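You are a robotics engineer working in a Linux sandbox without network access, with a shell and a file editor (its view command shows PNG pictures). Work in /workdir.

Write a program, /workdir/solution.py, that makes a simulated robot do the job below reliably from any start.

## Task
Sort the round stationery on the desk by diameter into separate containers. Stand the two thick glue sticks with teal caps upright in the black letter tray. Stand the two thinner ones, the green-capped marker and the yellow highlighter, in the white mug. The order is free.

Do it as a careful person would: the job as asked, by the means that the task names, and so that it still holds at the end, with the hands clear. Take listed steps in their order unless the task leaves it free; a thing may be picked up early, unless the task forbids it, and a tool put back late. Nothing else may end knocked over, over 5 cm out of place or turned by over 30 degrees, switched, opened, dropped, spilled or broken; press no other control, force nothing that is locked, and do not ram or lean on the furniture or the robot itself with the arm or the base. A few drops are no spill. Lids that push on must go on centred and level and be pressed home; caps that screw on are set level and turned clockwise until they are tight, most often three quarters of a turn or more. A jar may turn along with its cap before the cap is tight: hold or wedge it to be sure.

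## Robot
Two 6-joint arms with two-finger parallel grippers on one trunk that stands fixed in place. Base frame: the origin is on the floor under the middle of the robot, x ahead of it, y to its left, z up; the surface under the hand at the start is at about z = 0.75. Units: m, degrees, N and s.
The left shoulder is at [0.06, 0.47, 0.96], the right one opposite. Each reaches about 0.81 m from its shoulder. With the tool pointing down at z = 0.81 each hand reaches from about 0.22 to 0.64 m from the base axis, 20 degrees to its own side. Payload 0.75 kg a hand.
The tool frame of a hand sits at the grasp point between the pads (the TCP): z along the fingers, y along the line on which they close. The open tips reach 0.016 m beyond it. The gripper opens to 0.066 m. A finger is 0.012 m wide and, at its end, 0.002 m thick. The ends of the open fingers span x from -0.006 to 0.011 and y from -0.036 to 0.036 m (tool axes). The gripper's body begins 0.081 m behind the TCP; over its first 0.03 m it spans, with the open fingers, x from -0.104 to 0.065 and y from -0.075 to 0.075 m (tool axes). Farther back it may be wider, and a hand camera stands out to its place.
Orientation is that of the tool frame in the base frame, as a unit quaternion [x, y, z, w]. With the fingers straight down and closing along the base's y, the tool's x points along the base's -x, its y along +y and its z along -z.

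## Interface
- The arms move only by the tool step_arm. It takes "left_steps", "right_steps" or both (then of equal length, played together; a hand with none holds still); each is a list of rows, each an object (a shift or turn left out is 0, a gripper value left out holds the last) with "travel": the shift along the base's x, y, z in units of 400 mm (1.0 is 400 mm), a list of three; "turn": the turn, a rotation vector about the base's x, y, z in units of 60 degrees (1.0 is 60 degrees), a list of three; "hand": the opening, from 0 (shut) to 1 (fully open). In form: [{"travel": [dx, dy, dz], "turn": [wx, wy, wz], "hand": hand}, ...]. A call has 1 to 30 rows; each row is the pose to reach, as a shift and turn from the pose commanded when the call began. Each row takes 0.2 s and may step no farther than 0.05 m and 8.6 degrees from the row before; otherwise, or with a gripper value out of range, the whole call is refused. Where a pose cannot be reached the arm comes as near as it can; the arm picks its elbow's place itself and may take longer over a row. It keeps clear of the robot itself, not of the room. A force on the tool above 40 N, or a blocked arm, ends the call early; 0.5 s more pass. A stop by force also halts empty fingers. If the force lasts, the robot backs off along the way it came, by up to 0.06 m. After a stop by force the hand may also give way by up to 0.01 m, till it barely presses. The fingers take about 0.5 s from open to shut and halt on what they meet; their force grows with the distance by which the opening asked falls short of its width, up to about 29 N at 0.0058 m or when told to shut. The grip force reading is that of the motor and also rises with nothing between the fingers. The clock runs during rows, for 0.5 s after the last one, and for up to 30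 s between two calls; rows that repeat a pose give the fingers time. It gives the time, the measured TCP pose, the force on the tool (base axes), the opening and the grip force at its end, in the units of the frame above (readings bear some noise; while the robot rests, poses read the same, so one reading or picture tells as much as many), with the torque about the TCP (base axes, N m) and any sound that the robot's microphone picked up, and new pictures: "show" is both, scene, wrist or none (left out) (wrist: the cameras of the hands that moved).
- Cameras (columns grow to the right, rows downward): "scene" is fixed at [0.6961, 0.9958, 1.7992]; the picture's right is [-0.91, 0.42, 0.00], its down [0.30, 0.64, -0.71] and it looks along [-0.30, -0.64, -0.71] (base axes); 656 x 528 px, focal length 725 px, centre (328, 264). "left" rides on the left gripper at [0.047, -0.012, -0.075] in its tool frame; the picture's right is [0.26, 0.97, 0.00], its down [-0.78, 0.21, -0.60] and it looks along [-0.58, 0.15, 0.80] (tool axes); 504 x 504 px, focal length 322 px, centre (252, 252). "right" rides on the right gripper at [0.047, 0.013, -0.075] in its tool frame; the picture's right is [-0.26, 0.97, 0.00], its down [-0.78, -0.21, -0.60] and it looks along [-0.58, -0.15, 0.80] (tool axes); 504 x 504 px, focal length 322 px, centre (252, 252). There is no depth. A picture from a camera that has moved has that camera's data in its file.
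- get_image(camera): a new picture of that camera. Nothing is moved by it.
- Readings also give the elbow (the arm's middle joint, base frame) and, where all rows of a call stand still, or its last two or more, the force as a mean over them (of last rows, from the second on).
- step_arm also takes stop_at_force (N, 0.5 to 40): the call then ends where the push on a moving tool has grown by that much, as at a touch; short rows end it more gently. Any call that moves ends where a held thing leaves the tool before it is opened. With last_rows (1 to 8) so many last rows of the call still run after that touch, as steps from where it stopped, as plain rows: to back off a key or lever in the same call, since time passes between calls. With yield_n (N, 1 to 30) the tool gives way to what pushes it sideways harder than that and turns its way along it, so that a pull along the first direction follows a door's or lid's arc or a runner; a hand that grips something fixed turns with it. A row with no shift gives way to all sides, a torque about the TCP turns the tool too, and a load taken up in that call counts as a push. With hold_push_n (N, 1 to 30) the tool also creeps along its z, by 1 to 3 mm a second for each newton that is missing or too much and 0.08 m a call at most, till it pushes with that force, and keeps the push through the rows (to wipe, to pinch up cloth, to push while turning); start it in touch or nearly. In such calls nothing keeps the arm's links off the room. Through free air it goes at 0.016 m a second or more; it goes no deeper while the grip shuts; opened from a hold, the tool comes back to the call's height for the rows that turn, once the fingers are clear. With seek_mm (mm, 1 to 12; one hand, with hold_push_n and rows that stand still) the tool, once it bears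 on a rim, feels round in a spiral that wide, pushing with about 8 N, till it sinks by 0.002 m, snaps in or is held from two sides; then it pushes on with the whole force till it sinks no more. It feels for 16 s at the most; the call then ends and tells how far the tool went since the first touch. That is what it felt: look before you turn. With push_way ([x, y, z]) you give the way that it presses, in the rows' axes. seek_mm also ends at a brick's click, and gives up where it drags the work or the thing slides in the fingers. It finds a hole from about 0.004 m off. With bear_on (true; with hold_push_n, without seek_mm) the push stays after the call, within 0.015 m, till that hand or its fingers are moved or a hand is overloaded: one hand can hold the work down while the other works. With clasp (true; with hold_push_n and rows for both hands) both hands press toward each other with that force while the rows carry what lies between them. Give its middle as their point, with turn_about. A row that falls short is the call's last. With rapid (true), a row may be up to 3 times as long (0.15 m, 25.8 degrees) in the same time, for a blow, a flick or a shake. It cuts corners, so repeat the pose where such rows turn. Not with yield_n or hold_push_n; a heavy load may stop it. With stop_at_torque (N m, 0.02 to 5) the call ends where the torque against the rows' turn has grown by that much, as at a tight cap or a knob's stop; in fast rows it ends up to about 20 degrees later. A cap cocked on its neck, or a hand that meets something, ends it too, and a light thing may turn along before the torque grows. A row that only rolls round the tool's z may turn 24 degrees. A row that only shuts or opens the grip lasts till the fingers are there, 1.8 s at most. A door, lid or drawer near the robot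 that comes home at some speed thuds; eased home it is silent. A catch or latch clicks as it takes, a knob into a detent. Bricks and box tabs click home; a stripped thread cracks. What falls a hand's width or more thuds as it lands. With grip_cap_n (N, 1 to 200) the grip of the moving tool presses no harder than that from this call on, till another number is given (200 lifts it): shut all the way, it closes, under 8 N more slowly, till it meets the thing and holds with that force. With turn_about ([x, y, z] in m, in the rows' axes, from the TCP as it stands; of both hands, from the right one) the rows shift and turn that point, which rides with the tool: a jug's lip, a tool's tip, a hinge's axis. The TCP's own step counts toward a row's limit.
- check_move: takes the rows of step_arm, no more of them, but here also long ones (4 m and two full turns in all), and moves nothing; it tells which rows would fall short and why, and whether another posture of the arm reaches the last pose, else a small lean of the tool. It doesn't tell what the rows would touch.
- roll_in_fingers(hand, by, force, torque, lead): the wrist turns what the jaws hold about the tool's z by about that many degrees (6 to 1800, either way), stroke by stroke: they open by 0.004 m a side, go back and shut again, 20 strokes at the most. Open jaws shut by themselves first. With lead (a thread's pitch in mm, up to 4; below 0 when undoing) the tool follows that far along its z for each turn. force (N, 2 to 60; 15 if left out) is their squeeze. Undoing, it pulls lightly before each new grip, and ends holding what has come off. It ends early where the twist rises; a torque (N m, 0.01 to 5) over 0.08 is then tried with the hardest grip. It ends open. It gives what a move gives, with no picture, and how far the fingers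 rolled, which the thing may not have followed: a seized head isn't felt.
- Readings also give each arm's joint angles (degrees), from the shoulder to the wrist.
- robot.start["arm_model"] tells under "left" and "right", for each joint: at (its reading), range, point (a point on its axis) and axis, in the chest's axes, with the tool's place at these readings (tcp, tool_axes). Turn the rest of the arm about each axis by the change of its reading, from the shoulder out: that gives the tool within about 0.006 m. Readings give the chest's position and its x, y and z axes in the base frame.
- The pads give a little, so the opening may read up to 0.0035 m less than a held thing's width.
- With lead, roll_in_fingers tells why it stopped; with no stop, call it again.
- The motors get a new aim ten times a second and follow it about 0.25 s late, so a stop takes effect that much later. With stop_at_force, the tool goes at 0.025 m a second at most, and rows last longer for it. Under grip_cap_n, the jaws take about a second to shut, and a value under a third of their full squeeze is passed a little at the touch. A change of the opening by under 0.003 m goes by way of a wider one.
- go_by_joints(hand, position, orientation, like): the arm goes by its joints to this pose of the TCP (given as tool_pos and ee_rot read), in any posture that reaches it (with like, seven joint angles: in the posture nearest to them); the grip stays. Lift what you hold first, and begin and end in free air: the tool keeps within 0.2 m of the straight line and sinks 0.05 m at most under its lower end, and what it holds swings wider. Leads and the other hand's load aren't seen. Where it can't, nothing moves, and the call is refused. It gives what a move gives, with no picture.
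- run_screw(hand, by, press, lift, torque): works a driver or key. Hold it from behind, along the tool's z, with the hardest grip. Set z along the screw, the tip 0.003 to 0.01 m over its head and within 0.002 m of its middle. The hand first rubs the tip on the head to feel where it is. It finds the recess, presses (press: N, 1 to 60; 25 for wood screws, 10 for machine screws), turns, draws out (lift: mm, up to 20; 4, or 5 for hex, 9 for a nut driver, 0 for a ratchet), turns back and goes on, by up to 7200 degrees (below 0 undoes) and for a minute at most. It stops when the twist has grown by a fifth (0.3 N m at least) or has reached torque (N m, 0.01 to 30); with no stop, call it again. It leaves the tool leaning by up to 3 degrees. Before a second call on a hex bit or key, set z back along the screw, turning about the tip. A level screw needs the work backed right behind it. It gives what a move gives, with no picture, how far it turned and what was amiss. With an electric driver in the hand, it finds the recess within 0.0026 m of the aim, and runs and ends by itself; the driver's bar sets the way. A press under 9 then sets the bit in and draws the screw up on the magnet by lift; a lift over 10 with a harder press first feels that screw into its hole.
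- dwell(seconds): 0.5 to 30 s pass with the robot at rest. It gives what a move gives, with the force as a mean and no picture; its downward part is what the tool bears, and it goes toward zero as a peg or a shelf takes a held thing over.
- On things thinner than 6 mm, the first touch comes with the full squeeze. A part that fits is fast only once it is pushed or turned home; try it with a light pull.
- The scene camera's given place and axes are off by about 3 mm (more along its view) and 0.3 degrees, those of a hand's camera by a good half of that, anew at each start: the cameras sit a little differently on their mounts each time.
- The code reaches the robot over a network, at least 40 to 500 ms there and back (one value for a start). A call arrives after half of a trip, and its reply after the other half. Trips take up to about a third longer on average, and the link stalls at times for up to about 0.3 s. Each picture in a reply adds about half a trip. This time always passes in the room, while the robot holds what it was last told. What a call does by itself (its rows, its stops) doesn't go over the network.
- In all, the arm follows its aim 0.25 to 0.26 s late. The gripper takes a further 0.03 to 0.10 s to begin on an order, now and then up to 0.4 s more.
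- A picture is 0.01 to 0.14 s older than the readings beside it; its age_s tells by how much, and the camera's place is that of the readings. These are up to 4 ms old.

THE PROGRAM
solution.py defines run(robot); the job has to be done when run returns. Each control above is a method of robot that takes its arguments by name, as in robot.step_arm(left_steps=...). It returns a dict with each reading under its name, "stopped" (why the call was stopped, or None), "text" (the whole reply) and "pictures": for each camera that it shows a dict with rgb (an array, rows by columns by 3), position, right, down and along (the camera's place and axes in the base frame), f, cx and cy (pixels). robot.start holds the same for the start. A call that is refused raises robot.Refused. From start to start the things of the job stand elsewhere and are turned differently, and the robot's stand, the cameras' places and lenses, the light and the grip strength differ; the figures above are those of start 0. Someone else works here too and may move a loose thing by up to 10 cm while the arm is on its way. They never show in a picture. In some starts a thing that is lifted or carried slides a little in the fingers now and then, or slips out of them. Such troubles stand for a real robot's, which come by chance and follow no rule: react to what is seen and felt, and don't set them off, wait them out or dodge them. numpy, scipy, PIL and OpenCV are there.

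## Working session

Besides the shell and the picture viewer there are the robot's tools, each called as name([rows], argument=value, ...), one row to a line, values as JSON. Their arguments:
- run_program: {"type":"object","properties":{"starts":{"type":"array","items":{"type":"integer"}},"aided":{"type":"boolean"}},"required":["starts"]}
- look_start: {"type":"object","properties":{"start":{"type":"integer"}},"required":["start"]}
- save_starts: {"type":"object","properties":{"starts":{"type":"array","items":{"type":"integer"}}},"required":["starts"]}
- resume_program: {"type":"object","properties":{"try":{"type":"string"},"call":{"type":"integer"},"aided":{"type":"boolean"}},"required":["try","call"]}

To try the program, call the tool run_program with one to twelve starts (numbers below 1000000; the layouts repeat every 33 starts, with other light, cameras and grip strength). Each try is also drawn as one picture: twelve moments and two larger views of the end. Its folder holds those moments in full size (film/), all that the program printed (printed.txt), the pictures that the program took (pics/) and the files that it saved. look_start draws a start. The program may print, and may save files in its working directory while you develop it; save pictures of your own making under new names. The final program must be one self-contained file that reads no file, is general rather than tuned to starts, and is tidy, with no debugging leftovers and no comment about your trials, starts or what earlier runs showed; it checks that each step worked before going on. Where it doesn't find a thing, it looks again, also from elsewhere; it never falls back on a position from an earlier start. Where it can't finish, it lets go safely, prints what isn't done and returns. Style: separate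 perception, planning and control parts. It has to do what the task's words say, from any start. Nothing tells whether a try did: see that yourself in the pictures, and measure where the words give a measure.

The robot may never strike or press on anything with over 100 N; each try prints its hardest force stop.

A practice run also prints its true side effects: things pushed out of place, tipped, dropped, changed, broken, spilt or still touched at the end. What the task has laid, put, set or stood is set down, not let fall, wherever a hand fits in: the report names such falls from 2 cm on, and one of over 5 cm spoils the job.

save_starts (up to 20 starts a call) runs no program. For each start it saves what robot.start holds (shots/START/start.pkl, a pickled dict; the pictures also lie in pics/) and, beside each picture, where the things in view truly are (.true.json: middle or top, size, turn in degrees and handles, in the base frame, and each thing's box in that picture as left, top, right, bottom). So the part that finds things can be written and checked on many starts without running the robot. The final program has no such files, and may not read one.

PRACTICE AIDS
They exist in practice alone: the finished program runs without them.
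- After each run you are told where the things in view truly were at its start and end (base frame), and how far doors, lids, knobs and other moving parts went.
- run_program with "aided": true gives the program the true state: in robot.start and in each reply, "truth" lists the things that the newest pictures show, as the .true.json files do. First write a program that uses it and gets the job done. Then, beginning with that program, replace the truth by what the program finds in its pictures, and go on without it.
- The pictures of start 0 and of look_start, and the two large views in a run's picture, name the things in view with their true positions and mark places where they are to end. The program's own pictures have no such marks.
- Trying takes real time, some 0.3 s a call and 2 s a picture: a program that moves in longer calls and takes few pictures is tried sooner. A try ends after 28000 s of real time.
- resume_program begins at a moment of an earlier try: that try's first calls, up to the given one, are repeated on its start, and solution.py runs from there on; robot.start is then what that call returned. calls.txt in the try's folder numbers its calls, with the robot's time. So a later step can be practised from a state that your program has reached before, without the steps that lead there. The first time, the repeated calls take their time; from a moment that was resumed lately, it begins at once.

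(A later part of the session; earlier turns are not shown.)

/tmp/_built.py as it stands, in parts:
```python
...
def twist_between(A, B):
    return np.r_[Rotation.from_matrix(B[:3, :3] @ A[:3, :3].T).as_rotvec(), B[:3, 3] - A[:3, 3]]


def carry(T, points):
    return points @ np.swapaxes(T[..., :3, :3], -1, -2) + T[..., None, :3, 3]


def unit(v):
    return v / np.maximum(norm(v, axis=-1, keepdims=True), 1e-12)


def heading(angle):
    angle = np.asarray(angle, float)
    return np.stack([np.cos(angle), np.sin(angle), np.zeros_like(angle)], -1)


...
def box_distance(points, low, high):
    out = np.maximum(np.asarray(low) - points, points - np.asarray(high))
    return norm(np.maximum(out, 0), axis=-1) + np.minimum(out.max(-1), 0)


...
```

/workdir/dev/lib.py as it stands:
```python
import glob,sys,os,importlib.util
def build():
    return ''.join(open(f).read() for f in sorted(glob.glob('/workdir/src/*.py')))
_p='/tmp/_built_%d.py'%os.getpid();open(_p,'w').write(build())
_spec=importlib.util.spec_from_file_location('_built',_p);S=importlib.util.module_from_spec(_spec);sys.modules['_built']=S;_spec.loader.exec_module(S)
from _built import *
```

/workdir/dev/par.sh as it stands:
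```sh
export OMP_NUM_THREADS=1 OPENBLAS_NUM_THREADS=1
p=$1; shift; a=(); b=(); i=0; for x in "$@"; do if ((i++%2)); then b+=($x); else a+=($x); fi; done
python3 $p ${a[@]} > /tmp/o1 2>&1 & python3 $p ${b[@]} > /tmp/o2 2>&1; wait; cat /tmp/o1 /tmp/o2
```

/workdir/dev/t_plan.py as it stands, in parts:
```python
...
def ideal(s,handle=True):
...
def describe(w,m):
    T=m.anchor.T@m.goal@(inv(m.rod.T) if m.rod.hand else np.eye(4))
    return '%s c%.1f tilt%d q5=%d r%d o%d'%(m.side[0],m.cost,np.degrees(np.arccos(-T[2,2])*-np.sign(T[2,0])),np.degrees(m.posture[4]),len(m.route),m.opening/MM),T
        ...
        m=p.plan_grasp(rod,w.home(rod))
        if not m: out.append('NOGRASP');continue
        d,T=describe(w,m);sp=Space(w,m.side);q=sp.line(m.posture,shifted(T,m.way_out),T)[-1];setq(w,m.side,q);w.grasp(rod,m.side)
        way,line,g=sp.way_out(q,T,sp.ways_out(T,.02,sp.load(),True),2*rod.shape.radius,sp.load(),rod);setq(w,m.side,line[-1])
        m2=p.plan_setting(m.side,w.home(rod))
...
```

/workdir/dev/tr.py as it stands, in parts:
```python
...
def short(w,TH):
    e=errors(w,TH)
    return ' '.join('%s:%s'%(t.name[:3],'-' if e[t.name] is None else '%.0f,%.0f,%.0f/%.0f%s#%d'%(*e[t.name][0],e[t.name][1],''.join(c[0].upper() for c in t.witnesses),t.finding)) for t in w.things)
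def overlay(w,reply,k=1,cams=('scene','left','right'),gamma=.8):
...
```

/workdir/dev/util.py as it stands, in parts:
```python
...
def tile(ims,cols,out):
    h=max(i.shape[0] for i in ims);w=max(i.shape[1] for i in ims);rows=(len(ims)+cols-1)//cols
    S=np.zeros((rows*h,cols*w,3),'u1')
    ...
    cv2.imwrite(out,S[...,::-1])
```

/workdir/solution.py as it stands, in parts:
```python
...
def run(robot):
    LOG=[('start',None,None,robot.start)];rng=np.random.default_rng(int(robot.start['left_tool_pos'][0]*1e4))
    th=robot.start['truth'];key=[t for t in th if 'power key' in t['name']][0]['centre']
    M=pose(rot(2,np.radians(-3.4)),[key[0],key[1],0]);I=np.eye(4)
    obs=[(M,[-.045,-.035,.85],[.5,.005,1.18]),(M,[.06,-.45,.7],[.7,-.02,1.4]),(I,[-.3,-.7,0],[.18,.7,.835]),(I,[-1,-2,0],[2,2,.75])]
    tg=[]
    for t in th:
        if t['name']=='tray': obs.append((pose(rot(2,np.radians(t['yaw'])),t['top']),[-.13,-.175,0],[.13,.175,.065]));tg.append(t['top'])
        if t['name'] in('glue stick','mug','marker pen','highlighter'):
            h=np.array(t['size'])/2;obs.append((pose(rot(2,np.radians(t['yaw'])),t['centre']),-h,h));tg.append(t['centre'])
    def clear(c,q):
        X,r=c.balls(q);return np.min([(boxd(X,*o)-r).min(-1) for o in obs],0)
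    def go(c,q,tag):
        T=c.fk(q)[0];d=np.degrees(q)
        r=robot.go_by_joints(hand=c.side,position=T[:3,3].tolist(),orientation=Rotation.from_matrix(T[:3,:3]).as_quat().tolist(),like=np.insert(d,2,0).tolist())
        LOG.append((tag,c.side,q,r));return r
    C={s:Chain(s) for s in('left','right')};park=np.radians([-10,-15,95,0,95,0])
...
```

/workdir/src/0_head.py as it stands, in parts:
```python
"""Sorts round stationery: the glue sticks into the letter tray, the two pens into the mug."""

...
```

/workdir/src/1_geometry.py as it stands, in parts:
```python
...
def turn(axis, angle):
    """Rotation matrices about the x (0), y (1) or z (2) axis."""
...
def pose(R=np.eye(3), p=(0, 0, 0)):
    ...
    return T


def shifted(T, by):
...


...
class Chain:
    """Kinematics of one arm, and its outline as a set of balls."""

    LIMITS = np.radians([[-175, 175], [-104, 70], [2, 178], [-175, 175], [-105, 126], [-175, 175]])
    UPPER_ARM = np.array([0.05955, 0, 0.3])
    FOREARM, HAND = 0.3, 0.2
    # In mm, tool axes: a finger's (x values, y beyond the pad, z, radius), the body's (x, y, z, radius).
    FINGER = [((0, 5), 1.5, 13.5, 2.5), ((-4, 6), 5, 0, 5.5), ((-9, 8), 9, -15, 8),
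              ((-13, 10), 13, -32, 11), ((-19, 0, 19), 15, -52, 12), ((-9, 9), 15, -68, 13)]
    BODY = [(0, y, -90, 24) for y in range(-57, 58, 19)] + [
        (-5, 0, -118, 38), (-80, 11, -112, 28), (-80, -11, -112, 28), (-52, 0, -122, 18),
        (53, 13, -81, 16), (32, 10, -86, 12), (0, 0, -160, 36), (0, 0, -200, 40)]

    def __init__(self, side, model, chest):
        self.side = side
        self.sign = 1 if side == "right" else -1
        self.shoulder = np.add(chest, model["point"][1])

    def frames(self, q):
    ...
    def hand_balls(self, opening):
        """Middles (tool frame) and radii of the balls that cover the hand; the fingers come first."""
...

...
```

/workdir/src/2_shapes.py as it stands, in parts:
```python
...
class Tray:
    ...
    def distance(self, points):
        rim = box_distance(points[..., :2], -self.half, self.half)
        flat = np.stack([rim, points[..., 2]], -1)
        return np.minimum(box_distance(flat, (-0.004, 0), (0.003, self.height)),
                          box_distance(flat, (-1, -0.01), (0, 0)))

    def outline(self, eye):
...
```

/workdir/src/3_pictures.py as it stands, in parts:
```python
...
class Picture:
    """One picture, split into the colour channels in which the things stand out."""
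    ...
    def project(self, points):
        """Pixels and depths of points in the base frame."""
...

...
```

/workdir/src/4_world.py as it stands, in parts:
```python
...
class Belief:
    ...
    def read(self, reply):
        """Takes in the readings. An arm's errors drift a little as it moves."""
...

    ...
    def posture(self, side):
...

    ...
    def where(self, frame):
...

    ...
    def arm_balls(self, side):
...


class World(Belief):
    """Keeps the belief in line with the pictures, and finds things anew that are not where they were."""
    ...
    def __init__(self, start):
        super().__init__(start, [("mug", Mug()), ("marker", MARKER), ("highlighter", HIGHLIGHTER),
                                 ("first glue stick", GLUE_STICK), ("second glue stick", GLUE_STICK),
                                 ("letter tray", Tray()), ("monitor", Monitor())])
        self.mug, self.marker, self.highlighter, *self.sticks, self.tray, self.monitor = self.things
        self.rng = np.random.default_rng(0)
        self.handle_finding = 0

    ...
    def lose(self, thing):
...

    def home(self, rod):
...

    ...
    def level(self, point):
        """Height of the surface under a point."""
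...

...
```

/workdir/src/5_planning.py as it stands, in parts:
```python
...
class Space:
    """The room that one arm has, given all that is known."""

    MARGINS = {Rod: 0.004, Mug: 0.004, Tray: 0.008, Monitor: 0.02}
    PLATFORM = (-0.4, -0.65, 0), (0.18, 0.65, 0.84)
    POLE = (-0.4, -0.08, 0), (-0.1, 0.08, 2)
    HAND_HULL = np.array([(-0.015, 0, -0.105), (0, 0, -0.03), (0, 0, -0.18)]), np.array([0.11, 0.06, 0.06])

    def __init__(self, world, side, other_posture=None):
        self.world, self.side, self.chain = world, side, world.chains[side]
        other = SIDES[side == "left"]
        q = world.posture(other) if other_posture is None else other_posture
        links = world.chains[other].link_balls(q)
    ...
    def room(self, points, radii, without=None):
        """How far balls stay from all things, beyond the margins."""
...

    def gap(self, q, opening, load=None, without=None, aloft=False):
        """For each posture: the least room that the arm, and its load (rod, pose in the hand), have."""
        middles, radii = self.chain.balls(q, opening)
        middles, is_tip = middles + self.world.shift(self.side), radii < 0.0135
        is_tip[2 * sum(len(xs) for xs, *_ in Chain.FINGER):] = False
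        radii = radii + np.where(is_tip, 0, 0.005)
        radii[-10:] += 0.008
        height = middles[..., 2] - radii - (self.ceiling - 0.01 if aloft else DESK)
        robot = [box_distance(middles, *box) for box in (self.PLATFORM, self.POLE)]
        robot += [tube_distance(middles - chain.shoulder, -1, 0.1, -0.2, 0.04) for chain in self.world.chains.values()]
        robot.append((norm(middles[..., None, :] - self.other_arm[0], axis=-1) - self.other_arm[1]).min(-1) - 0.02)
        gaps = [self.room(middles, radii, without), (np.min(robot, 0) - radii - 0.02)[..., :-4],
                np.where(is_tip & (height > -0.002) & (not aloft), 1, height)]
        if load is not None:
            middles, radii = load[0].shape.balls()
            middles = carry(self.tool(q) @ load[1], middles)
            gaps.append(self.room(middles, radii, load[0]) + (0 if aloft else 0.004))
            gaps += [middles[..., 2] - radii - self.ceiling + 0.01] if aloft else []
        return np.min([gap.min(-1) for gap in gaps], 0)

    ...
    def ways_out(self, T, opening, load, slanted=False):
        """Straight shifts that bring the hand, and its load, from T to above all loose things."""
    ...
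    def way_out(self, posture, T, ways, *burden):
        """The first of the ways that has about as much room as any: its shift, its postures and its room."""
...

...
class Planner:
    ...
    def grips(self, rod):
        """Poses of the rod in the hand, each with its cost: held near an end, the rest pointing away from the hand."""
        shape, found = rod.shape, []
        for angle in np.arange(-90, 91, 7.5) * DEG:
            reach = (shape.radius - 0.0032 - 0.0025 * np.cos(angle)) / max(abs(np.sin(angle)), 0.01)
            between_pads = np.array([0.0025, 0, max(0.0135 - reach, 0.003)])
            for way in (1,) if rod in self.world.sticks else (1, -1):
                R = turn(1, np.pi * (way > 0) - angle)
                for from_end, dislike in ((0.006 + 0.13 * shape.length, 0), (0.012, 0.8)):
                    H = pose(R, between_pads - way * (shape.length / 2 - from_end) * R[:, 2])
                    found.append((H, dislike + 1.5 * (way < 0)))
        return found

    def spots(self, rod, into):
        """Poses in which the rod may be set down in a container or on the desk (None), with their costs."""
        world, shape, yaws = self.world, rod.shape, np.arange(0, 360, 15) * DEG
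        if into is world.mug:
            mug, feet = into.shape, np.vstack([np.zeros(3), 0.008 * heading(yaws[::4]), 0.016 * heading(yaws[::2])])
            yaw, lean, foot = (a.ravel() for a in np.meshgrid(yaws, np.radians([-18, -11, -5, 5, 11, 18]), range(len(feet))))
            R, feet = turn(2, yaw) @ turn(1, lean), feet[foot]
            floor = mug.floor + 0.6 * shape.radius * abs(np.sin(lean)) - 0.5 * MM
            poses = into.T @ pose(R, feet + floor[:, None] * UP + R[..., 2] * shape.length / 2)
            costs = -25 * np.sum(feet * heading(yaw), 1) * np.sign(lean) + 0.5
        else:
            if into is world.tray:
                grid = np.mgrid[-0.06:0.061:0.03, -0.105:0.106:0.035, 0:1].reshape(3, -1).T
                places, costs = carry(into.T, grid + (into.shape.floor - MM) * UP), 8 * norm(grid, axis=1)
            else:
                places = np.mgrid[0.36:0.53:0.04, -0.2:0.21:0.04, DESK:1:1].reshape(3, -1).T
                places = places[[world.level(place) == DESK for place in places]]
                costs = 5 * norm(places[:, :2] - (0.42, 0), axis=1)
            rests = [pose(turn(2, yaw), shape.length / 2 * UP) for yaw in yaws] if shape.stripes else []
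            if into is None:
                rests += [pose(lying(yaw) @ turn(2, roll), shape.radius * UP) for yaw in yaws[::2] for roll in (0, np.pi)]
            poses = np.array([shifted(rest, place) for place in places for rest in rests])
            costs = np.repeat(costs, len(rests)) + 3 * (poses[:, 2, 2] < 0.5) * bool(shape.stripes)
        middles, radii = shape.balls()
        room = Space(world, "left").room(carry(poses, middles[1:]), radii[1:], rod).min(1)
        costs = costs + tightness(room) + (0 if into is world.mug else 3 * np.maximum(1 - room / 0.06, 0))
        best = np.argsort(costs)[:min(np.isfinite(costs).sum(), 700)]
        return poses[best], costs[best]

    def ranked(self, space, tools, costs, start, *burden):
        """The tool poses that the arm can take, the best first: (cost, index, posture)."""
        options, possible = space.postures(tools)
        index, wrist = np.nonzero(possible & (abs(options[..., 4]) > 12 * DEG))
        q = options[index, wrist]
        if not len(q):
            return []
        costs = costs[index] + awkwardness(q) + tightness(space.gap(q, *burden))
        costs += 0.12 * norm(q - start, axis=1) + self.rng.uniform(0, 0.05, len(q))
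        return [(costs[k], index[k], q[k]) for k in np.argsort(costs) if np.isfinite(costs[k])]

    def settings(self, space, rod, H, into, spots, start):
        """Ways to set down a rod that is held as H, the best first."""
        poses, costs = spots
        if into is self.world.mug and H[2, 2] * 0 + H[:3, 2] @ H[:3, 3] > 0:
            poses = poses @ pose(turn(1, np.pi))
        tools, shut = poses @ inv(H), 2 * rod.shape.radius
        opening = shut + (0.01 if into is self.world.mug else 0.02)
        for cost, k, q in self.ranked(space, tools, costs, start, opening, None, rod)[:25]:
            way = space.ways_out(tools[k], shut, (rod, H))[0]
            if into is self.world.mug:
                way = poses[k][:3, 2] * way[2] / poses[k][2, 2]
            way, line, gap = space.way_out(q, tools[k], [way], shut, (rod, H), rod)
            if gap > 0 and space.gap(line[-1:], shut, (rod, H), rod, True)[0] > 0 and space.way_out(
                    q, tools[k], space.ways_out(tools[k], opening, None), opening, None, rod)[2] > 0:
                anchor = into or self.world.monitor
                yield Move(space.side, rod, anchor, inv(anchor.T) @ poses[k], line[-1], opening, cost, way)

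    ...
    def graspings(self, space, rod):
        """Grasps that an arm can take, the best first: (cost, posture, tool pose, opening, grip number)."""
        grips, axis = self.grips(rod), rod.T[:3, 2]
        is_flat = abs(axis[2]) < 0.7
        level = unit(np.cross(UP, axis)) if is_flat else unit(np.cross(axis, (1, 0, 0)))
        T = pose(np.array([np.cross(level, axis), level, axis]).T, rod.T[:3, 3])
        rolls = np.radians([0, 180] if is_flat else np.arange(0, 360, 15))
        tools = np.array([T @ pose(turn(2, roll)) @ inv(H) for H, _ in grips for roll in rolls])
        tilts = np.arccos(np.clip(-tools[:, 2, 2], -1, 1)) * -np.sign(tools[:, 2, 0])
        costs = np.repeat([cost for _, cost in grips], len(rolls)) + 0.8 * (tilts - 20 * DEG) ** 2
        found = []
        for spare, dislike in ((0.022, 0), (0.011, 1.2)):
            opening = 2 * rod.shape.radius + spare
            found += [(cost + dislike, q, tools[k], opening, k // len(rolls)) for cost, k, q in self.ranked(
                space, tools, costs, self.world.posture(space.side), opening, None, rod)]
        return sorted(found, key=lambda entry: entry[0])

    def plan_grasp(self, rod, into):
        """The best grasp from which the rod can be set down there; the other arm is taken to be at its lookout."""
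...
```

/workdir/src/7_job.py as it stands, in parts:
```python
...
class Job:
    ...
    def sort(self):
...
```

```bash
cd /workdir; python3 - <<'E'
s=open('src/2_shapes.py').read()
s=s.replace('''        flat = np.stack([rim, points[..., 2]], -1)
        return np.minimum(box_distance(flat, (-0.004, 0), (0.003, self.height)),
                          box_distance(flat, (-1, -0.01), (0, 0)))
''','''        return box_distance(np.stack([rim, points[..., 2]], -1), (-0.004, 0), (0.003, self.height))
''')
open('src/2_shapes.py','w').write(s)
s=open('src/5_planning.py').read()
s=s.replace("H[2, 2] * 0 + H[:3, 2]","H[:3, 2]").replace("carry(poses, middles[1:]), radii[1:]","carry(poses, middles), radii")
s=s.replace('''        room = Space(world, "left").room(carry(poses, middles), radii, rod).min(1)
''','''        room = Space(world, "left").room(carry(poses, middles[2:]), radii[2:], rod).min(1)
''')
open('src/5_planning.py','w').write(s)
E
cd dev; bash par.sh t_plan.py $(seq 0 32) | sed 's/ o46//g; s/ q5=/ /g; s/tilt/t/g'
```

```text
0 l c1.3 t22 46 r1>c0.6 t22 62 r1 | l c2.3 t22 54 r1>c1.8 t22 74 r1 | r c3.5 t37 51 r1 o38>c2.2 t-47 83 r2 | l c4.3 t30 58 r1 o39>c2.8 t-65 57 r2 11s
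2 l c0.9 t7 62 r1>c0.4 t7 64 r1 | l c2.4 t22 47 r1>c2.0 t22 73 r1 | NOGRASP | NOGRASP 6s
4 l c1.4 t37 41 r1>c0.5 t37 92 r1 | l c3.2 t45 36 r1>c2.0 t44 78 r1 | r c3.2 t37 71 r1 o38>c2.2 t-47 66 r2 | r c4.7 t0 89 r1 o39>c3.1 t84 76 r2 14s
6 l c0.9 t0 58 r1>c0.4 t0 72 r1 | l c2.3 t22 48 r1>c1.9 t22 71 r1 | r c4.4 t0 69 r1 o38>c2.6 t79 -25 r2 | l c4.9 t0 83 r1 o39>c3.8 t95 -50 r2 13s
/workdir/dev/t_plan.py:20: RuntimeWarning: invalid value encountered in arccos
  return '%s c%.1f t%d %d r%d o%d'%(m.side[0],m.cost,np.degrees(np.arccos(-T[2,2])*-np.sign(T[2,0])),np.degrees(m.posture[4]),len(m.route),m.opening/MM),T
Traceback (most recent call last):
  File "/workdir/dev/t_plan.py", line 28, in <module>
    d,T=describe(w,m);sp=Space(w,m.side);q=sp.line(m.posture,shifted(T,m.way_out),T)[-1];setq(w,m.side,q);w.grasp(rod,m.side)
        ~~~~~~~~^^^^^
  File "/workdir/dev/t_plan.py", line 20, in describe
    return '%s c%.1f t%d %d r%d o%d'%(m.side[0],m.cost,np.degrees(np.arccos(-T[2,2])*-np.sign(T[2,0])),np.degrees(m.posture[4]),len(m.route),m.opening/MM),T
           ~~~~~~~~~~~~~~~~~~~~~~~~~~~~~~~^~~~~~~~~~~~~~~~~~~~~~~~~~~~~~~~~~~~~~~~~~~~~~~~~~~~~~~~~~~~~~~~~~~~~~~~~~~~~~~~~~~~~~~~~~~~~~~~~~~~~~~~~~~~~~~~~~~~~~
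ValueError: cannot convert float NaN to integer
1 l c1.6 t22 50 r1>c0.6 t22 59 r1 | l c2.2 t15 58 r1>c1.9 t14 64 r1 | r c4.6 t37 69 r1 o38>c2.2 t-47 63 r3 DOWN | r c3.6 t-7 82 r1 o39>c2.9 t77 -22 r2 15s
3 l c0.8 t7 62 r1>c0.5 t7 63 r1 | l c2.5 t29 39 r1>c2.0 t29 102 r2 | r c4.1 t22 80 r1 o38>c2.9 t-62 -41 r3 | r c4.0 t14 83 r1 o39>c3.0 t-80 -55 r2 13s
5 l c0.8 t7 58 r1>c0.4 t7 64 r1 | l c3.1 t45 38 r1>c2.1 t44 102 r2 | r c4.9 t0 59 r1 o38>c2.6 t78 -37 r2 | r c3.9 t0 70 r1 o39>c3.2 t84 -39 r2 14s
7 l c0.8 t7 61 r1>c0.4 t7 66 r1 | NOGRASP | r c5.2 t-22 86 r1 o38>c2.6 t62 39 r2 DOWN | r c3.7 t-7 61 r1 o39>c2.9 t77 39 r2 7s
9 l c1.4 t37 39 r1>c0.5 t37 57 r1 | r c3.7 t37 50 r1>c3.0 t37 56 r1 | r c3.5 t-22 92 r2 o38>c2.4 t62 83 r2 | r c4.4 t7 81 r1 o39>c3.4 t-77 63 r1 20s
11 l c0.8 t15 50 r1>c0.4 t15 63 r1 | l c2.6 t29 48 r1>c1.9 t29 71 r1 | r c4.1 t22 92 r1 o38>c2.8 t-56 47 r2 | r c4.3 t7 68 r1 o39>c3.3 t-87 61 r1 8s
13 l c0.8 t7 63 r1>c0.4 t7 73 r1 | l c3.0 t37 37 r1>c2.0 t37 58 r1 | r c3.4 t-14 86 r1 o38>c2.6 t70 58 r3 | r c3.6 t-7 61 r1 o39>c2.8 t87 71 r2 13s
15 l c0.9 t7 67 r1>c0.5 t7 65 r1 | l c2.7 t37 41 r1>c2.1 t37 106 r2 | r c3.2 t37 75 r1 o38>c2.2 t-47 52 r3 | r c3.9 t0 78 r1 o39>c3.1 t94 67 r2 9s
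17 l c0.8 t7 64 r1>c0.4 t7 68 r1 | l c3.3 t45 36 r1>c2.1 t44 98 r2 | NOGRASP | r c2.9 t14 55 r1 o39>c2.2 t-70 82 r2 11s
19 l c1.4 t45 43 r1>c0.5 t44 83 r1 | l c3.3 t45 39 r1>c2.1 t44 66 r1 | r c4.7 t-14 61 r1 o38>c2.6 t70 90 r2 | r c3.7 t0 75 r1 o39>c3.2 t95 109 r2 16s
21 l c0.8 t15 55 r1>c0.5 t14 60 r1 | l c5.1 t45 31 r1>c2.1 t45 72 r1 | r c4.7 t37 65 r1 o38>c2.2 t-47 57 r2 DOWN | r c3.5 t22 75 r1 o39>c2.8 t-72 46 r1 12s
23 l c1.9 t29 44 r1>c0.5 t29 74 r1 | l c2.4 t15 59 r1>c1.9 t14 70 r1 | r c3.6 t45 104 r1 o38>c2.1 t-40 81 r2 | r c4.0 t-14 89 r1 o39>c2.8 t80 103 r2 15s
25 l c1.2 t29 38 r1>c0.6 t29 63 r1 | l c2.5 t29 43 r1>c1.9 t29 60 r1 | r c3.3 t37 -55 r1 o38>c2.4 t-47 -55 r2 | r c3.9 t7 60 r1 o39>c3.3 t-77 33 r1 6s
27 l c1.0 t7 59 r1>c0.3 t7 74 r1 | l c2.4 t29 45 r1>c1.9 t29 75 r1 | r c3.6 t45 -52 r1 o38>c2.2 t-40 -58 r2 | r c5.1 t0 90 r1 o39>c3.2 t95 -66 r2 13s
29 l c1.0 t15 69 r1>c0.4 t14 72 r1 | l c2.2 t7 63 r1>c1.9 t7 68 r1 | NOGRASP | r c5.4 t7 78 r1 o39>c2.7 t-71 83 r2 DOWN 9s
31 l c1.0 t29 41 r1>c0.6 t29 74 r1 | l c2.4 t29 42 r1>c2.0 t29 72 r1 | r c4.1 t-30 64 r1 o38>c2.9 t64 -26 r2 | r c5.7 t14 63 r1 o39>c4.6 t-80 98 r2 6s
```

```bash
cd /workdir/dev; sed -i 's/np.arccos(-T\[2,2\])/np.arccos(np.clip(-T[2,2],-1,1))/' t_plan.py; cat > t_why.py <<'E'
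from t_plan import *
for a in sys.argv[1:]:
    s,k=map(int,a.split(':'));w=ideal(s);p=Planner(w);rod=[*w.sticks,w.highlighter,w.marker][k]
    print('==',s,[(t.name[:3],(t.T[:2,3]/MM).round()) for t in w.things if t.T is not None],rod.T[:3,2])
    for t in [*w.sticks,w.highlighter,w.marker][:k]: w.lose(t)
    spots=p.spots(rod,w.home(rod));print('spots',len(spots[1]))
    for side in SIDES:
        sp=Space(w,side,p.LOOKOUT);G=p.graspings(sp,rod);grips=p.grips(rod);n=[0]*5
        for cost,q,tool,op,g in G[:60]:
            load=rod,grips[g][0];st=next(p.settings(sp,*load,w.home(rod),spots,q),None)
            way,line,gap=sp.way_out(q,tool,sp.ways_out(tool,op,None),op,None,rod)
            up=sp.way_out(q,tool,sp.ways_out(tool,.018,load,True),2*rod.shape.radius,load,rod)[2]
            n[0]+=1;n[1]+=st is not None;n[2]+=gap>0;n[3]+=line is not None and sp.gap(line[-1:],op,None,rod,True)[0]>0;n[4]+=up>-.002
        print(side,len(G),n)
E
export OMP_NUM_THREADS=1; python3 t_why.py 2:2 2:3 7:1 17:2 29:2
```

```text
== 2 [('mug', array([ 305., -158.])), ('mar', array([251., -28.])), ('hig', array([ 249., -342.])), ('fir', array([300.,  28.])), ('sec', array([410.,   2.])), ('let', array([344., 312.])), ('mon', array([ 509., -215.]))] [-0.28 -0.96  0.  ]
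spots 700
left 0 [0, 0, 0, 0, 0]
right 0 [0, 0, 0, 0, 0]
== 2 [('mug', array([ 305., -158.])), ('mar', array([251., -28.])), ('hig', array([ 249., -342.])), ('fir', array([300.,  28.])), ('sec', array([410.,   2.])), ('let', array([344., 312.])), ('mon', array([ 509., -215.]))] [-0.16  0.99  0.  ]
spots 700
left 0 [0, 0, 0, 0, 0]
right 0 [0, 0, 0, 0, 0]
== 7 [('mug', array([536.,  27.])), ('mar', array([ 384., -165.])), ('hig', array([ 338., -357.])), ('fir', array([370., 114.])), ('sec', array([547., -58.])), ('let', array([453., 383.])), ('mon', array([ 559., -215.]))] [0. 0. 1.]
spots 700
left 0 [0, 0, 0, 0, 0]
right 630 [60, 0, np.int64(60), np.int64(60), np.int64(60)]
== 17 [('mug', array([ 430., -158.])), ('mar', array([383.,   4.])), ('hig', array([ 551., -298.])), ('fir', array([424., 101.])), ('sec', array([508., -22.])), ('let', array([422., 362.])), ('mon', array([ 559., -215.]))] [ 0.47 -0.88  0.  ]
spots 700
left 0 [0, 0, 0, 0, 0]
right 0 [0, 0, 0, 0, 0]
== 29 [('mug', array([ 394., -108.])), ('mar', array([336., -11.])), ('hig', array([ 513., -169.])), ('fir', array([473., 148.])), ('sec', array([403.,  93.])), ('let', array([438., 433.])), ('mon', array([ 559., -165.]))] [1.   0.05 0.  ]
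spots 700
left 0 [0, 0, 0, 0, 0]
right 0 [0, 0, 0, 0, 0]
```

```bash
cd /workdir/dev; cat > t_balls.py <<'E'
from tr import *
ims=[];c=[]
for s in range(33):
    st=load(s);w=World(st);pic=Picture('scene',st['pictures']['scene'])
    for sd in SIDES:
        T=w.tool(sd);u,d=pic.project(carry(T,np.array([[-.01,0,-.09]]))[0]);e=unit((inv(T)@pic.T[:,3])[:3])
        if (u>85).all() and (u<pic.size-85).all() and (pic.T[1,3]>0)==(sd=='left'): c.append((np.arctan2(e[1]*w.chains[sd].sign,e[0]),s,sd,u,d,e))
c.sort(key=lambda x:x[0]);print([(int(np.degrees(x[0])),int(np.degrees(np.arcsin(x[5][2]))),x[1]) for x in c])
for a,s,sd,u,d,e in [c[int(k)] for k in np.linspace(0,len(c)-1,4)]:
    st=load(s);w=World(st);pic=Picture('scene',st['pictures']['scene']);h=int(.16*pic.f/d);k=450/(2*h)
    im=cv2.resize((255*(cv2.getRectSubPix(st['pictures']['scene']['rgb'],(2*h,2*h),tuple(map(float,u)))/255.)**.55).astype('u1'),(450,450),interpolation=cv2.INTER_CUBIC);im2=im.copy()
    m,r=w.arm_balls(sd);p,dd=pic.project(m);mask=np.zeros((450,450),'u1')
    for x,y,z in zip(p,dd,r): cv2.circle(mask,tuple(((x-u)*k+225).astype(int)),int(z*pic.f/y*k),1,-1)
    cv2.drawContours(im2,cv2.findContours(mask,cv2.RETR_LIST,cv2.CHAIN_APPROX_NONE)[0],-1,(255,0,0));ims+=[im2]
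tile(ims,4,'a.png')
E
python3 t_balls.py
```

```text
[(-164, -53, 12), (-159, -48, 9), (-156, -27, 6), (-152, -52, 19), (-150, -50, 7), (-148, -50, 28), (-146, -26, 31), (-145, -26, 5), (-143, -32, 10), (-142, -41, 1), (-142, -31, 21), (-140, -44, 29), (-137, -37, 30), (-135, -48, 23), (-132, -30, 4), (-130, -34, 15), (-122, -35, 32), (-121, -46, 16), (-116, -26, 8), (-115, -27, 13), (-115, -35, 0), (-101, -34, 22), (-99, -39, 11), (-99, -47, 18), (-95, -34, 20), (-88, -57, 25), (172, -43, 26)]
```

View /workdir/dev/a.png

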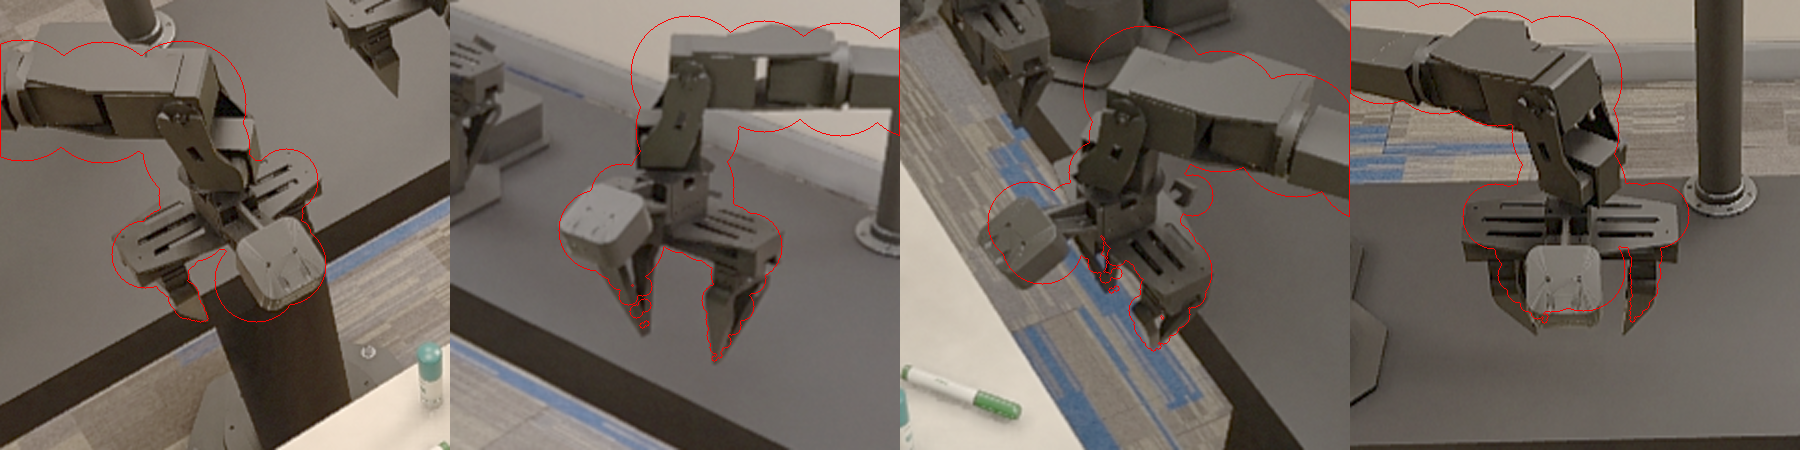

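```bash
cd /workdir; python3 - <<'E'
s=open('src/1_geometry.py').read()
s=s.replace("BODY = [(0, y, -90, 24) for y in range(-57, 58, 19)] + [\n","BODY = [(k * (18 - abs(y) / 7), y, -90, 16) for y in (-61, -42, -22, 22, 42, 61) for k in (1, -1)] + [\n")
open('src/1_geometry.py','w').write(s)
s=open('src/5_planning.py').read()
s=s.replace("MARGINS = {Rod: 0.004, Mug: 0.004, Tray: 0.008, Monitor: 0.02}","MARGINS = {Rod: 0.003, Mug: 0.003, Tray: 0.005, Monitor: 0.009}")
s=s.replace("PLATFORM = (-0.4, -0.65, 0), (0.18, 0.65, 0.84)","PLATFORM = (-0.4, -0.63, 0), (0.175, 0.63, 0.833)")
s=s.replace("np.where(is_tip, 0, 0.005)\n        radii[-10:] += 0.008","np.where(is_tip, 0, 0.003)\n        radii[-10:] += 0.006")
s=s.replace(".min(-1) - 0.02)\n        gaps = [self.room(middles, radii, without), (np.min(robot, 0) - radii - 0.02)",".min(-1) - 0.03)\n        gaps = [self.room(middles, radii, without), (np.min(robot, 0) - radii - 0.004)")
s=s.replace("(0 if aloft else 0.004))","(0 if aloft else 0.003))")
s=s.replace("((0.006 + 0.13 * shape.length, 0), (0.012, 0.8))","((0.006 + 0.13 * shape.length, 0), (0.012, 0.8), (0.4 * shape.length, 1.0))")
a=s.index("        rolls = np.radians([0, 180] if is_flat");b=s.index("        return sorted(found, key")
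s=s[:a]+'''        rolls = np.radians([0, 180, 12, -12, 168, 192] if is_flat else np.arange(0, 360, 15))
        tools = (T @ pose(turn(2, rolls)) @ inv(np.array([H for H, _ in grips]))[:, None]).reshape(-1, 4, 4)
        tilts = np.arccos(np.clip(-tools[:, 2, 2], -1, 1)) * -np.sign(tools[:, 2, 0])
        costs = np.repeat([cost for _, cost in grips], len(rolls)) + 0.8 * (tilts - 20 * DEG) ** 2
        found = []
        for spare, dislike in ((0.022, 0), (0.011, 1.2)):
            opening = 2 * rod.shape.radius + spare
            middles, radii = space.chain.hand_balls(opening)
            sunk = self.world.level(T[:3, 3]) + 0.6 * MM - np.min(carry(tools, middles[:4])[..., 2] - radii[:4], 1)
            back = np.maximum(sunk, 0) / np.maximum(-tools[:, 2, 2], 0.1)
            raised = shifted(tools, -back[:, None] * tools[:, :3, 2])
            ranked = self.ranked(space, raised, np.where(back < 0.004, costs + 600 * back + dislike, np.inf),
                                 self.world.posture(space.side), opening, None, rod)
            found += [(cost, q, raised[k], opening, k // len(rolls)) for cost, k, q in ranked]
'''+s[b:]
s=s.replace("np.nonzero(possible & (abs(options[..., 4]) > 12 * DEG))","np.nonzero(possible & (abs(options[..., 4]) > 12 * DEG) & np.isfinite(costs)[:, None])")
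open('src/5_planning.py','w').write(s)
s=open('dev/t_plan.py').read()
s=s.replace('''        if not m: out.append('NOGRASP');continue
''','''        if not m:
            m=p.plan_grasp(rod,None);out.append('NOGRASP' if not m else 'RELAY '+describe(w,m)[0]);continue
''')
open('dev/t_plan.py','w').write(s)
E
cd dev; bash par.sh t_plan.py $(seq 0 32) | sed 's/ o46//g; s/ q5=/ /g; s/tilt/t/g; s/ r1//g; s/ o3[89]//g'
```

```text
0 l c1.2 t22 46>c0.5 t22 62 | l c2.2 t15 50>c1.8 t14 72 | r c3.4 t45 -57>c2.1 t-40 -54 r2 | l c4.0 t14 61>c3.2 t-80 42 r2 13s
2 l c0.9 t7 62>c0.4 t7 62 | l c2.3 t22 47>c1.9 t22 80 | r c7.5 t0 56>c2.6 t79 -40 r2 DOWN | r c6.0 t0 82>c3.1 t85 103 r2 19s
4 l c1.4 t37 41>c0.5 t37 92 | l c3.1 t45 36>c1.9 t44 78 | r c3.1 t37 71>c2.1 t-47 81 r2 | r c4.6 t0 89>c2.9 t84 76 r2 15s
6 l c0.8 t7 50>c0.4 t7 63 | l c2.2 t22 48>c1.8 t22 65 | r c3.9 t-14 86>c2.5 t70 -22 r3 | l c4.3 t0 83>c3.3 t84 -22 r2 15s
8 l c1.1 t15 58>c0.5 t14 65 | l c2.1 t0 73>c1.7 t0 84 | r c3.6 t45 -50>c2.4 t-40 60 r3 | r c3.7 t0 81>c2.9 t95 -52 r2 18s
10 l c1.3 t37 42>c0.5 t37 56 | l c4.6 t67 37>c2.0 t67 90 r2 | r c3.5 t45 -45>c2.1 t-40 -56 r2 | r c3.9 t7 57>c3.0 t-87 57 r2 16s
12 l c0.9 t22 47>c0.5 t22 59 | l c2.6 t29 39>c1.9 t29 66 | r c4.0 t-7 55>c2.2 t77 46 r2 | r c3.3 t22 58>c2.5 t-72 49 r2 10s
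14 l c0.8 t15 54>c0.4 t15 60 | l c3.8 t37 33>c2.0 t37 76 | r c4.9 t37 89>c2.1 t-47 67 r2 DOWN | r c3.2 t22 76>c2.6 t-72 56 r2 16s
16 l c0.8 t7 62>c0.4 t7 66 | l c3.3 t37 37>c2.0 t37 89 r2 | r c4.5 t0 80>c2.7 t84 -27 r2 | r c4.1 t0 86>c3.0 t95 -49 r2 36s
18 l c1.1 t7 70>c0.4 t7 69 | l c2.2 t0 72>c1.7 t0 78 | r c4.1 t7 54>c2.7 t-71 50 r2 | r c3.4 t0 75>c2.9 t95 -58 r2 17s
20 l c1.0 t15 51>c0.4 t14 66 | l c2.3 t15 61>c1.8 t14 73 | r c5.6 t7 54>c2.7 t-71 62 r2 DOWN | r c3.7 t30 88>c2.5 t-65 69 r2 15s
22 l c1.1 t22 47>c0.5 t22 68 | l c3.3 t37 42>c1.9 t37 90 | r c5.3 t45 -35>c2.2 t-39 -52 DOWN | r c3.9 t0 65>c3.0 t94 -56 r2 16s
24 l c0.9 t15 58>c0.4 t14 63 | l c3.4 t37 39>c1.9 t37 57 | r c4.5 t30 68>c2.3 t-54 53 r2 DOWN | r c3.4 t14 55>c2.7 t-80 62 r2 11s
26 l c0.9 t7 55>c0.4 t7 64 | l c2.2 t22 50>c1.8 t22 75 | r c3.1 t37 93>c2.4 t-47 72 r3 | r c3.5 t22 82>c2.6 t-72 74 r2 14s
28 l c1.2 t29 44>c0.5 t29 87 | l c3.3 t37 39>c1.9 t37 67 | r c3.4 t37 -52>c2.2 t-47 -53 | r c4.3 t0 63>c3.5 t-85 60 r2 10s
30 l c0.8 t7 51>c0.4 t7 63 | l c2.3 t15 48>c1.8 t14 68 | r c3.7 t45 -49>c2.4 t-40 -55 | r c3.8 t0 80>c3.0 t84 -24 r2 11s
32 l c1.4 t22 48>c0.5 t22 62 | l c2.2 t22 46>c1.9 t22 67 | r c3.3 t-30 89>c2.1 t54 77 r2 | r c4.5 t0 65>c3.1 t95 -76 r2 10s
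1 l c1.5 t22 50>c0.6 t22 66 | l c2.2 t7 66>c1.8 t7 69 | r c4.5 t30 65>c2.3 t-54 61 r2 DOWN | r c3.4 t-7 82>c2.7 t87 -64 r2 17s
3 l c0.8 t15 50>c0.5 t14 62 | l c2.4 t29 38>c2.0 t29 64 | r c3.5 t37 91>c2.3 t-47 74 r2 | r c3.5 t14 83>c2.9 t-70 -28 r2 12s
5 l c0.7 t7 58>c0.4 t7 64 | l c3.0 t45 38>c2.0 t44 102 r2 | r c4.6 t0 59>c2.5 t78 -38 r2 | r c3.3 t22 91>c2.7 t-72 -49 r2 13s
7 l c0.8 t7 61>c0.4 t7 65 | RELAY r c1.9 t37 36 | r c4.9 t-15 78>c2.7 t70 36 r2 DOWN | r c3.6 t-7 61>c2.7 t77 39 r2 12s
9 l c1.4 t37 39>c0.5 t37 57 | r c3.4 t37 65>c2.8 t37 56 | r c3.4 t-14 87>c2.5 t70 -28 r2 | r c3.7 t0 76>c3.0 t95 -71 r2 22s
11 l c0.8 t7 62>c0.4 t7 65 | l c2.5 t29 48>c1.9 t29 80 | r c4.0 t22 96>c2.6 t-56 47 r2 | r c3.5 t14 66>c2.8 t-80 56 14s
13 l c0.8 t15 53>c0.4 t14 66 | l c2.8 t37 37>c1.9 t37 72 | r c3.2 t-14 86>c2.5 t70 58 r2 | r c3.4 t-7 61>c2.6 t87 71 r2 15s
15 l c0.8 t7 67>c0.4 t7 64 | l c2.7 t37 41>c2.0 t37 106 r2 | r c3.1 t37 75>c2.1 t-47 52 r2 | r c3.6 t0 78>c2.9 t94 67 r2 13s
17 l c0.8 t7 65>c0.4 t7 66 | l c3.2 t45 36>c2.0 t44 98 r2 | r c7.2 t-19 68 o27>c2.4 t70 96 r2 | r c3.3 t14 59>c2.8 t-70 70 r2 19s
19 l c1.4 t45 43>c0.5 t44 83 | l c3.1 t52 37>c2.0 t52 68 | r c3.4 t37 -79>c2.2 t-47 -61 r2 | r c3.5 t0 75>c3.0 t95 102 r2 13s
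21 l c0.8 t7 67>c0.4 t7 66 | l c5.0 t45 31>c2.1 t45 72 | r c4.6 t30 61>c2.3 t-54 72 r2 DOWN | r c3.3 t22 75>c2.7 t-72 -46 r2 14s
23 l c1.8 t29 44>c0.5 t29 65 | l c2.3 t15 59>c1.8 t14 70 | r c3.4 t37 103>c2.1 t-47 83 r2 | r c3.7 t-14 89>c2.6 t80 103 r2 16s
25 l c1.1 t29 38>c0.5 t29 72 | l c2.4 t29 43>c1.8 t29 89 | r c3.2 t37 -55>c2.3 t-47 -55 r2 | r c3.7 t7 60>c3.1 t-77 49 7s
27 l c0.9 t7 62>c0.3 t7 76 | l c2.3 t29 45>c1.8 t29 75 | r c3.5 t45 -52>c2.2 t-40 -58 r2 | r c4.8 t0 90>c3.0 t95 -66 r2 11s
29 l c1.0 t15 69>c0.4 t14 81 | l c2.1 t7 63>c1.8 t7 68 | r c8.2 t0 75>c4.2 t79 87 r2 DOWN | r c5.3 t15 84>c2.7 t-80 95 r2 DOWN 15s
31 l c1.0 t29 41>c0.5 t29 88 | l c2.4 t29 42>c1.9 t29 80 | r c3.7 t37 -71>c2.7 t-57 39 r2 | r c4.9 t7 63>c4.0 t-87 63 7s
```

```bash
cd /workdir; sed -i 's/dislike + 1.5 \* (way < 0)/dislike + 2.0 * (way < 0)/' src/5_planning.py; cat > dev/hook.py <<'E'


# ---- development harness
import pickle, time, traceback
_NAMES={'mug':'mug','marker':'marker pen','highlighter':'highlighter','first glue stick':'glue stick','second glue stick':'glue stick','letter tray':'tray','monitor':'right monitor power key'}
def _pack(r):
    if not isinstance(r,dict): return r
    r=dict(r);r['pictures']={c:{**p,'rgb':cv2.imencode('.png',np.ascontiguousarray(p['rgb']))[1].tobytes()} for c,p in r.get('pictures',{}).items()};return r
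class _Rec:
    def __init__(s,robot): s.r=robot;s.start=robot.start;s.Refused=robot.Refused;s.log=[('start',{},_pack(robot.start))]
    def __getattr__(s,n):
        def f(**k):
            try: r=getattr(s.r,n)(**k)
            except s.Refused as e: s.log.append((n,k,str(e)));raise
            s.log.append((n,k,_pack(r)));return r
        return f
def _short(w,r):
    out=[]
    for t in w.things:
        tag=t.name[:3]+('@' if t.hand else ':')
        if t.T is None: out.append(tag+'-');continue
        E=w.where(t);c=[]
        for x in r.get('truth',[]):
            if x['name']==_NAMES[t.name]:
                p=np.array(x.get('centre',x.get('top')),float)
                if t is w.mug: p=p-.019*heading(x['yaw']*DEG)-.0475*UP
                if t is w.tray: p=p-.004*UP
                if t is w.monitor: p=p+[-.04,.002,-.116]
                c.append(E[:3,3]-p)
        e='%.0f,%.0f,%.0f'%tuple(min(c,key=norm)/MM+0) if c else '(%.0f,%.0f,%.0f)'%tuple(E[:3,3]/MM)
        out.append(tag+e.replace('-0','0')+''.join(sorted(c[0].upper() for c in t.witnesses))+('#%d'%t.finding if t.finding>1 else '')+('^%d'%np.degrees(np.arccos(np.clip(E[2,2],-1,1))) if isinstance(t.shape,Rod) and 3<abs(np.degrees(np.arccos(np.clip(E[2,2],-1,1)))-90)<87 else ''))
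    return ' '.join(out)
def _instrument(n):
    ob=World.observe
    def observe(w,r):
        t=time.process_time();ob(w,r);print(' [%d] look %.0fs'%(n(),time.process_time()-t),_short(w,r),flush=True)
    World.observe=observe
    gl=Arm.glide
    def glide(a,goal,pace,tolerance=None):
        k=n();gl(a,goal,pace,tolerance);m=twist_between(a.world.tool(a.side),goal)
        print(' [%d] glide x%d miss %.1fmm %.1fdeg'%(n(),n()-k,norm(m[3:])/MM,norm(m[:3])/DEG))
    Arm.glide=glide
    ap=Job.approach
    def approach(j,m):
        T=m.anchor.T@m.goal@(inv(m.rod.T) if m.rod.hand else np.eye(4))
        print('[%d] %s %s %s cost %.1f tilt %.0f q %s route %d open %.0f at %s'%(n(),'SET' if m.rod.hand else 'PICK',m.rod.name,m.side,m.cost,np.degrees(np.arccos(np.clip(-T[2,2],-1,1))*-np.sign(T[2,0])),np.degrees(m.posture).round().astype(int),len(m.route),m.opening/MM,(T[:3,3]/MM).round().astype(int)),flush=True)
        if m.rod.hand: print('   held',(m.rod.T[:3,3]/MM).round(1),'%.1f'%np.degrees(np.arctan2(m.rod.T[0,2],m.rod.T[2,2])),'width %.1f'%(j.world.openings[m.side]/MM))
        ap(j,m)
    Job.approach=approach
_run=run
def run(robot):
    rec=_Rec(robot);_instrument(lambda:len(rec.log)-1)
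    try: _run(rec)
    except Exception: print(traceback.format_exc())
    finally: pickle.dump(rec.log,open('log.pkl','wb'))
E
cat > mk.sh <<'E'
cd /workdir; cat src/*.py > solution.py; [ "$1" = final ] || cat dev/hook.py >> solution.py; python3 -m py_compile solution.py && wc -l solution.py
E
bash mk.sh
```

```text
1626 solution.py
```

run_program(starts=[0], aided=true)

```text
start 0: the program ran to its end; ended at 448 s after 161 calls; force stops 0; side effects: none; picture: runs/005_start0/film.png
truly, at the start (base frame, m): glue stick middle [0.403, 0.006, 0.798], turned 179.0 degrees; tray top [0.374, 0.379, 0.754], turned -174.0 degrees; glue stick middle [0.366, 0.093, 0.798], turned 148.0 degrees; marker pen middle [0.257, 0.022, 0.759], turned 66.0 degrees; mug middle [0.401, -0.105, 0.797], turned -139.0 degrees; highlighter middle [0.453, -0.271, 0.758], turned -112.0 degrees; right monitor power key middle [0.549, -0.217, 0.866], slid to -0.0 (shut 0.0, open 0.002); right monitor brighter key middle [0.575, -0.218, 0.867], slid to -0.0 (shut 0.0, open 0.002); right monitor dimmer key middle [0.597, -0.219, 0.868], slid to -0.0 (shut 0.0, open 0.002); letter tray middle [0.374, 0.379, 0.782], turned -174.0 degrees
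truly, at the end (base frame, m): glue stick middle [0.383, 0.383, 0.802], turned 176.0 degrees; tray top [0.374, 0.379, 0.754], turned -174.0 degrees; glue stick middle [0.356, 0.306, 0.802], turned -165.0 degrees; marker pen middle [0.257, 0.022, 0.759], turned 66.0 degrees; mug middle [0.401, -0.105, 0.797], turned -139.0 degrees; highlighter middle [0.413, -0.095, 0.818], turned 96.0 degrees; right monitor power key middle [0.549, -0.217, 0.866], slid to -0.0 (shut 0.0, open 0.002); right monitor brighter key middle [0.575, -0.218, 0.867], slid to -0.0 (shut 0.0, open 0.002); right monitor dimmer key middle [0.597, -0.219, 0.868], slid to -0.0 (shut 0.0, open 0.002); right mouse cord middle [0.72, -0.264, 0.763]; right monitor screen middle [0.77, -0.248, 1.002], turned to 1.6 degrees (shut 0.0, open 12.0); right monitor middle [0.782, -0.269, 0.922], turned 177.0 degrees; sheet of paper middle [0.729, 0.028, 0.751], its own corners [[0.576, 0.126, 0.75], [0.585, -0.083, 0.75], [0.882, -0.071, 0.751], [0.873, 0.139, 0.752]], 100% lying open; mouse cord plug middle [0.778, -0.289, 0.765], turned -4.0 degrees; letter tray middle [0.374, 0.379, 0.782], turned -174.0 degrees
truly, parts that move: right monitor power key slides from 0 (shut) to 2 (open) mm: -0 at the start, -0 to -0 on the way, -0 at the end; right monitor brighter key slides from 0 (shut) to 2 (open) mm: -0 at the start, -0 to -0 on the way, -0 at the end; right monitor dimmer key slides from 0 (shut) to 2 (open) mm: -0 at the start, -0 to -0 on the way, -0 at the end; right monitor screen turns from 0 (shut) to 12 (open) degrees: 1.6 at the start, 1.6 to 1.6 on the way, 1.6 at the end; right monitor tilt joint turns from -5 (shut) to 22 (open) degrees: 0 at the start, 0 to 0 on the way, 0 at the end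; right monitor height slide slides from 0 (shut) to 100 (open) mm: 46.7 at the start, 46.7 to 46.7 on the way, 46.7 at the end; right mouse left button slides from 0 (shut) to 1 (open) mm: -0 at the start, -0 to -0 on the way, -0 at the end; right mouse right button slides from 0 (shut) to 1 (open) mm: -0 at the start, -0 to -0 on the way, -0 at the end
3,-3,0LRS^75 fir:-2,8,-36S#2 sec:3,-1,0S#8 let:6,0,0LS#5 mon:5,-1,0RS
[134] SET highlighter right cost 2.3 tilt -48 q [ 60  19  91 -52  54 -94] route 1 open 27 at [419 -95 862]
   held [-26.6  -0.   31.6] 127.7 width 15.6
a move was refused: it found no way there; nothing moved
 [136] look 1s mug:4,-2,1LRS mar:3,-1,0S#6 hig@3,-3,-1LRS^75 fir:-2,8,-36S#2 sec:3,-1,0S#8 let:6,0,0LS#5 mon:5,-1,0RS
[136] SET highlighter right cost 2.2 tilt -48 q [ 60  19  91 -52  54 -94] route 1 open 27 at [419 -95 862]
   held [-26.6  -0.   31.6] 127.7 width 15.6
a move was refused: it found no way there; nothing moved
 [138] look 1s mug:4,-2,1LRS mar:3,-1,0S#6 hig@3,-3,-1LRS^75 fir:-2,8,-36S#2 sec:3,-1,0S#8 let:6,0,0LS#5 mon:5,-1,0RS
[138] SET highlighter right cost 2.2 tilt -48 q [ 60  19  91 -52  54 -94] route 1 open 27 at [419 -95 862]
   held [-26.5  -0.   31.6] 127.8 width 15.6
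a move was refused: it found no way there; nothing moved
 [140] look 1s mug:4,-2,1LRS mar:3,-1,0S#6 hig@3,-3,0LRS^75 fir:-2,8,-36S#2 sec:3,-1,0S#8 let:6,0,0LS#5 mon:5,-1,0RS
[140] SET highlighter right cost 2.3 tilt -48 q [ 61  25  82 -50  69 -86] route 1 open 27 at [418 -95 862]
   held [-26.5  -0.   31.6] 127.8 width 15.6
a move was refused: it found no way there; nothing moved
 [142] look 3s mug:4,-2,1LRS mar:3,-1,0S#6 hig@4,-3,0LRS^75 fir:-2,8,-36S#2 sec:3,-1,0S#8 let:6,0,0LS#5 mon:5,-1,0RS
[142] SET highlighter right cost 2.3 tilt -48 q [ 60  19  91 -52  54 -94] route 1 open 27 at [418 -95 862]
   held [-26.5  -0.   31.7] 127.8 width 15.6
a move was refused: it found no way there; nothing moved
 [144] look 1s mug:4,-2,1LRS mar:3,-1,0S#6 hig@4,-3,0LRS^75 fir:-2,8,-36S#2 sec:3,-1,0S#8 let:6,0,0LS#5 mon:5,-1,0RS
[144] SET highlighter right cost 2.3 tilt -47 q [  34   18   93 -129  -51  -83] route 1 open 27 at [419 -95 862]
   held [-26.5  -0.   31.7] 127.8 width 15.6
 [146] look 1s mug:4,-2,1LRS mar:3,-1,-1RS#6 hig@4,-3,-1LRS^4 fir:-2,8,-36S#2 sec:3,-1,0S#8 let:6,1,0LRS#5 mon:5,-1,0RS
 [148] glide x2 miss 1.0mm 0.6deg
 [149] look 1s mug:4,-2,1LS mar:3,-1,-1RS#6 hig@4,-2,0LS^5 fir:-2,8,-36S#2 sec:3,-1,0S#8 let:6,1,0LS#5 mon:5,-1,0RS
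 [153] glide x4 miss 1.8mm 0.6deg
 [154] look 1s mug:4,-2,1LRS mar:3,-1,-1RS#6 hig@4,-2,0LRS^5 fir:-2,8,-36S#2 sec:3,-1,0S#8 let:6,1,0LS#5 mon:5,-1,0RS
 [158] glide x4 miss 1.3mm 0.3deg
 [160] glide x1 miss 1.4mm 0.5deg
 [161] look 1s mug:4,-2,1LRS mar:3,-1,-1RS#6 hig:4,-3,0LRS fir:-2,8,-36S#2 sec:3,0,0S#8 let:6,1,0LS#5 mon:5,-1,0RS
Not done: first glue stick, marker
```

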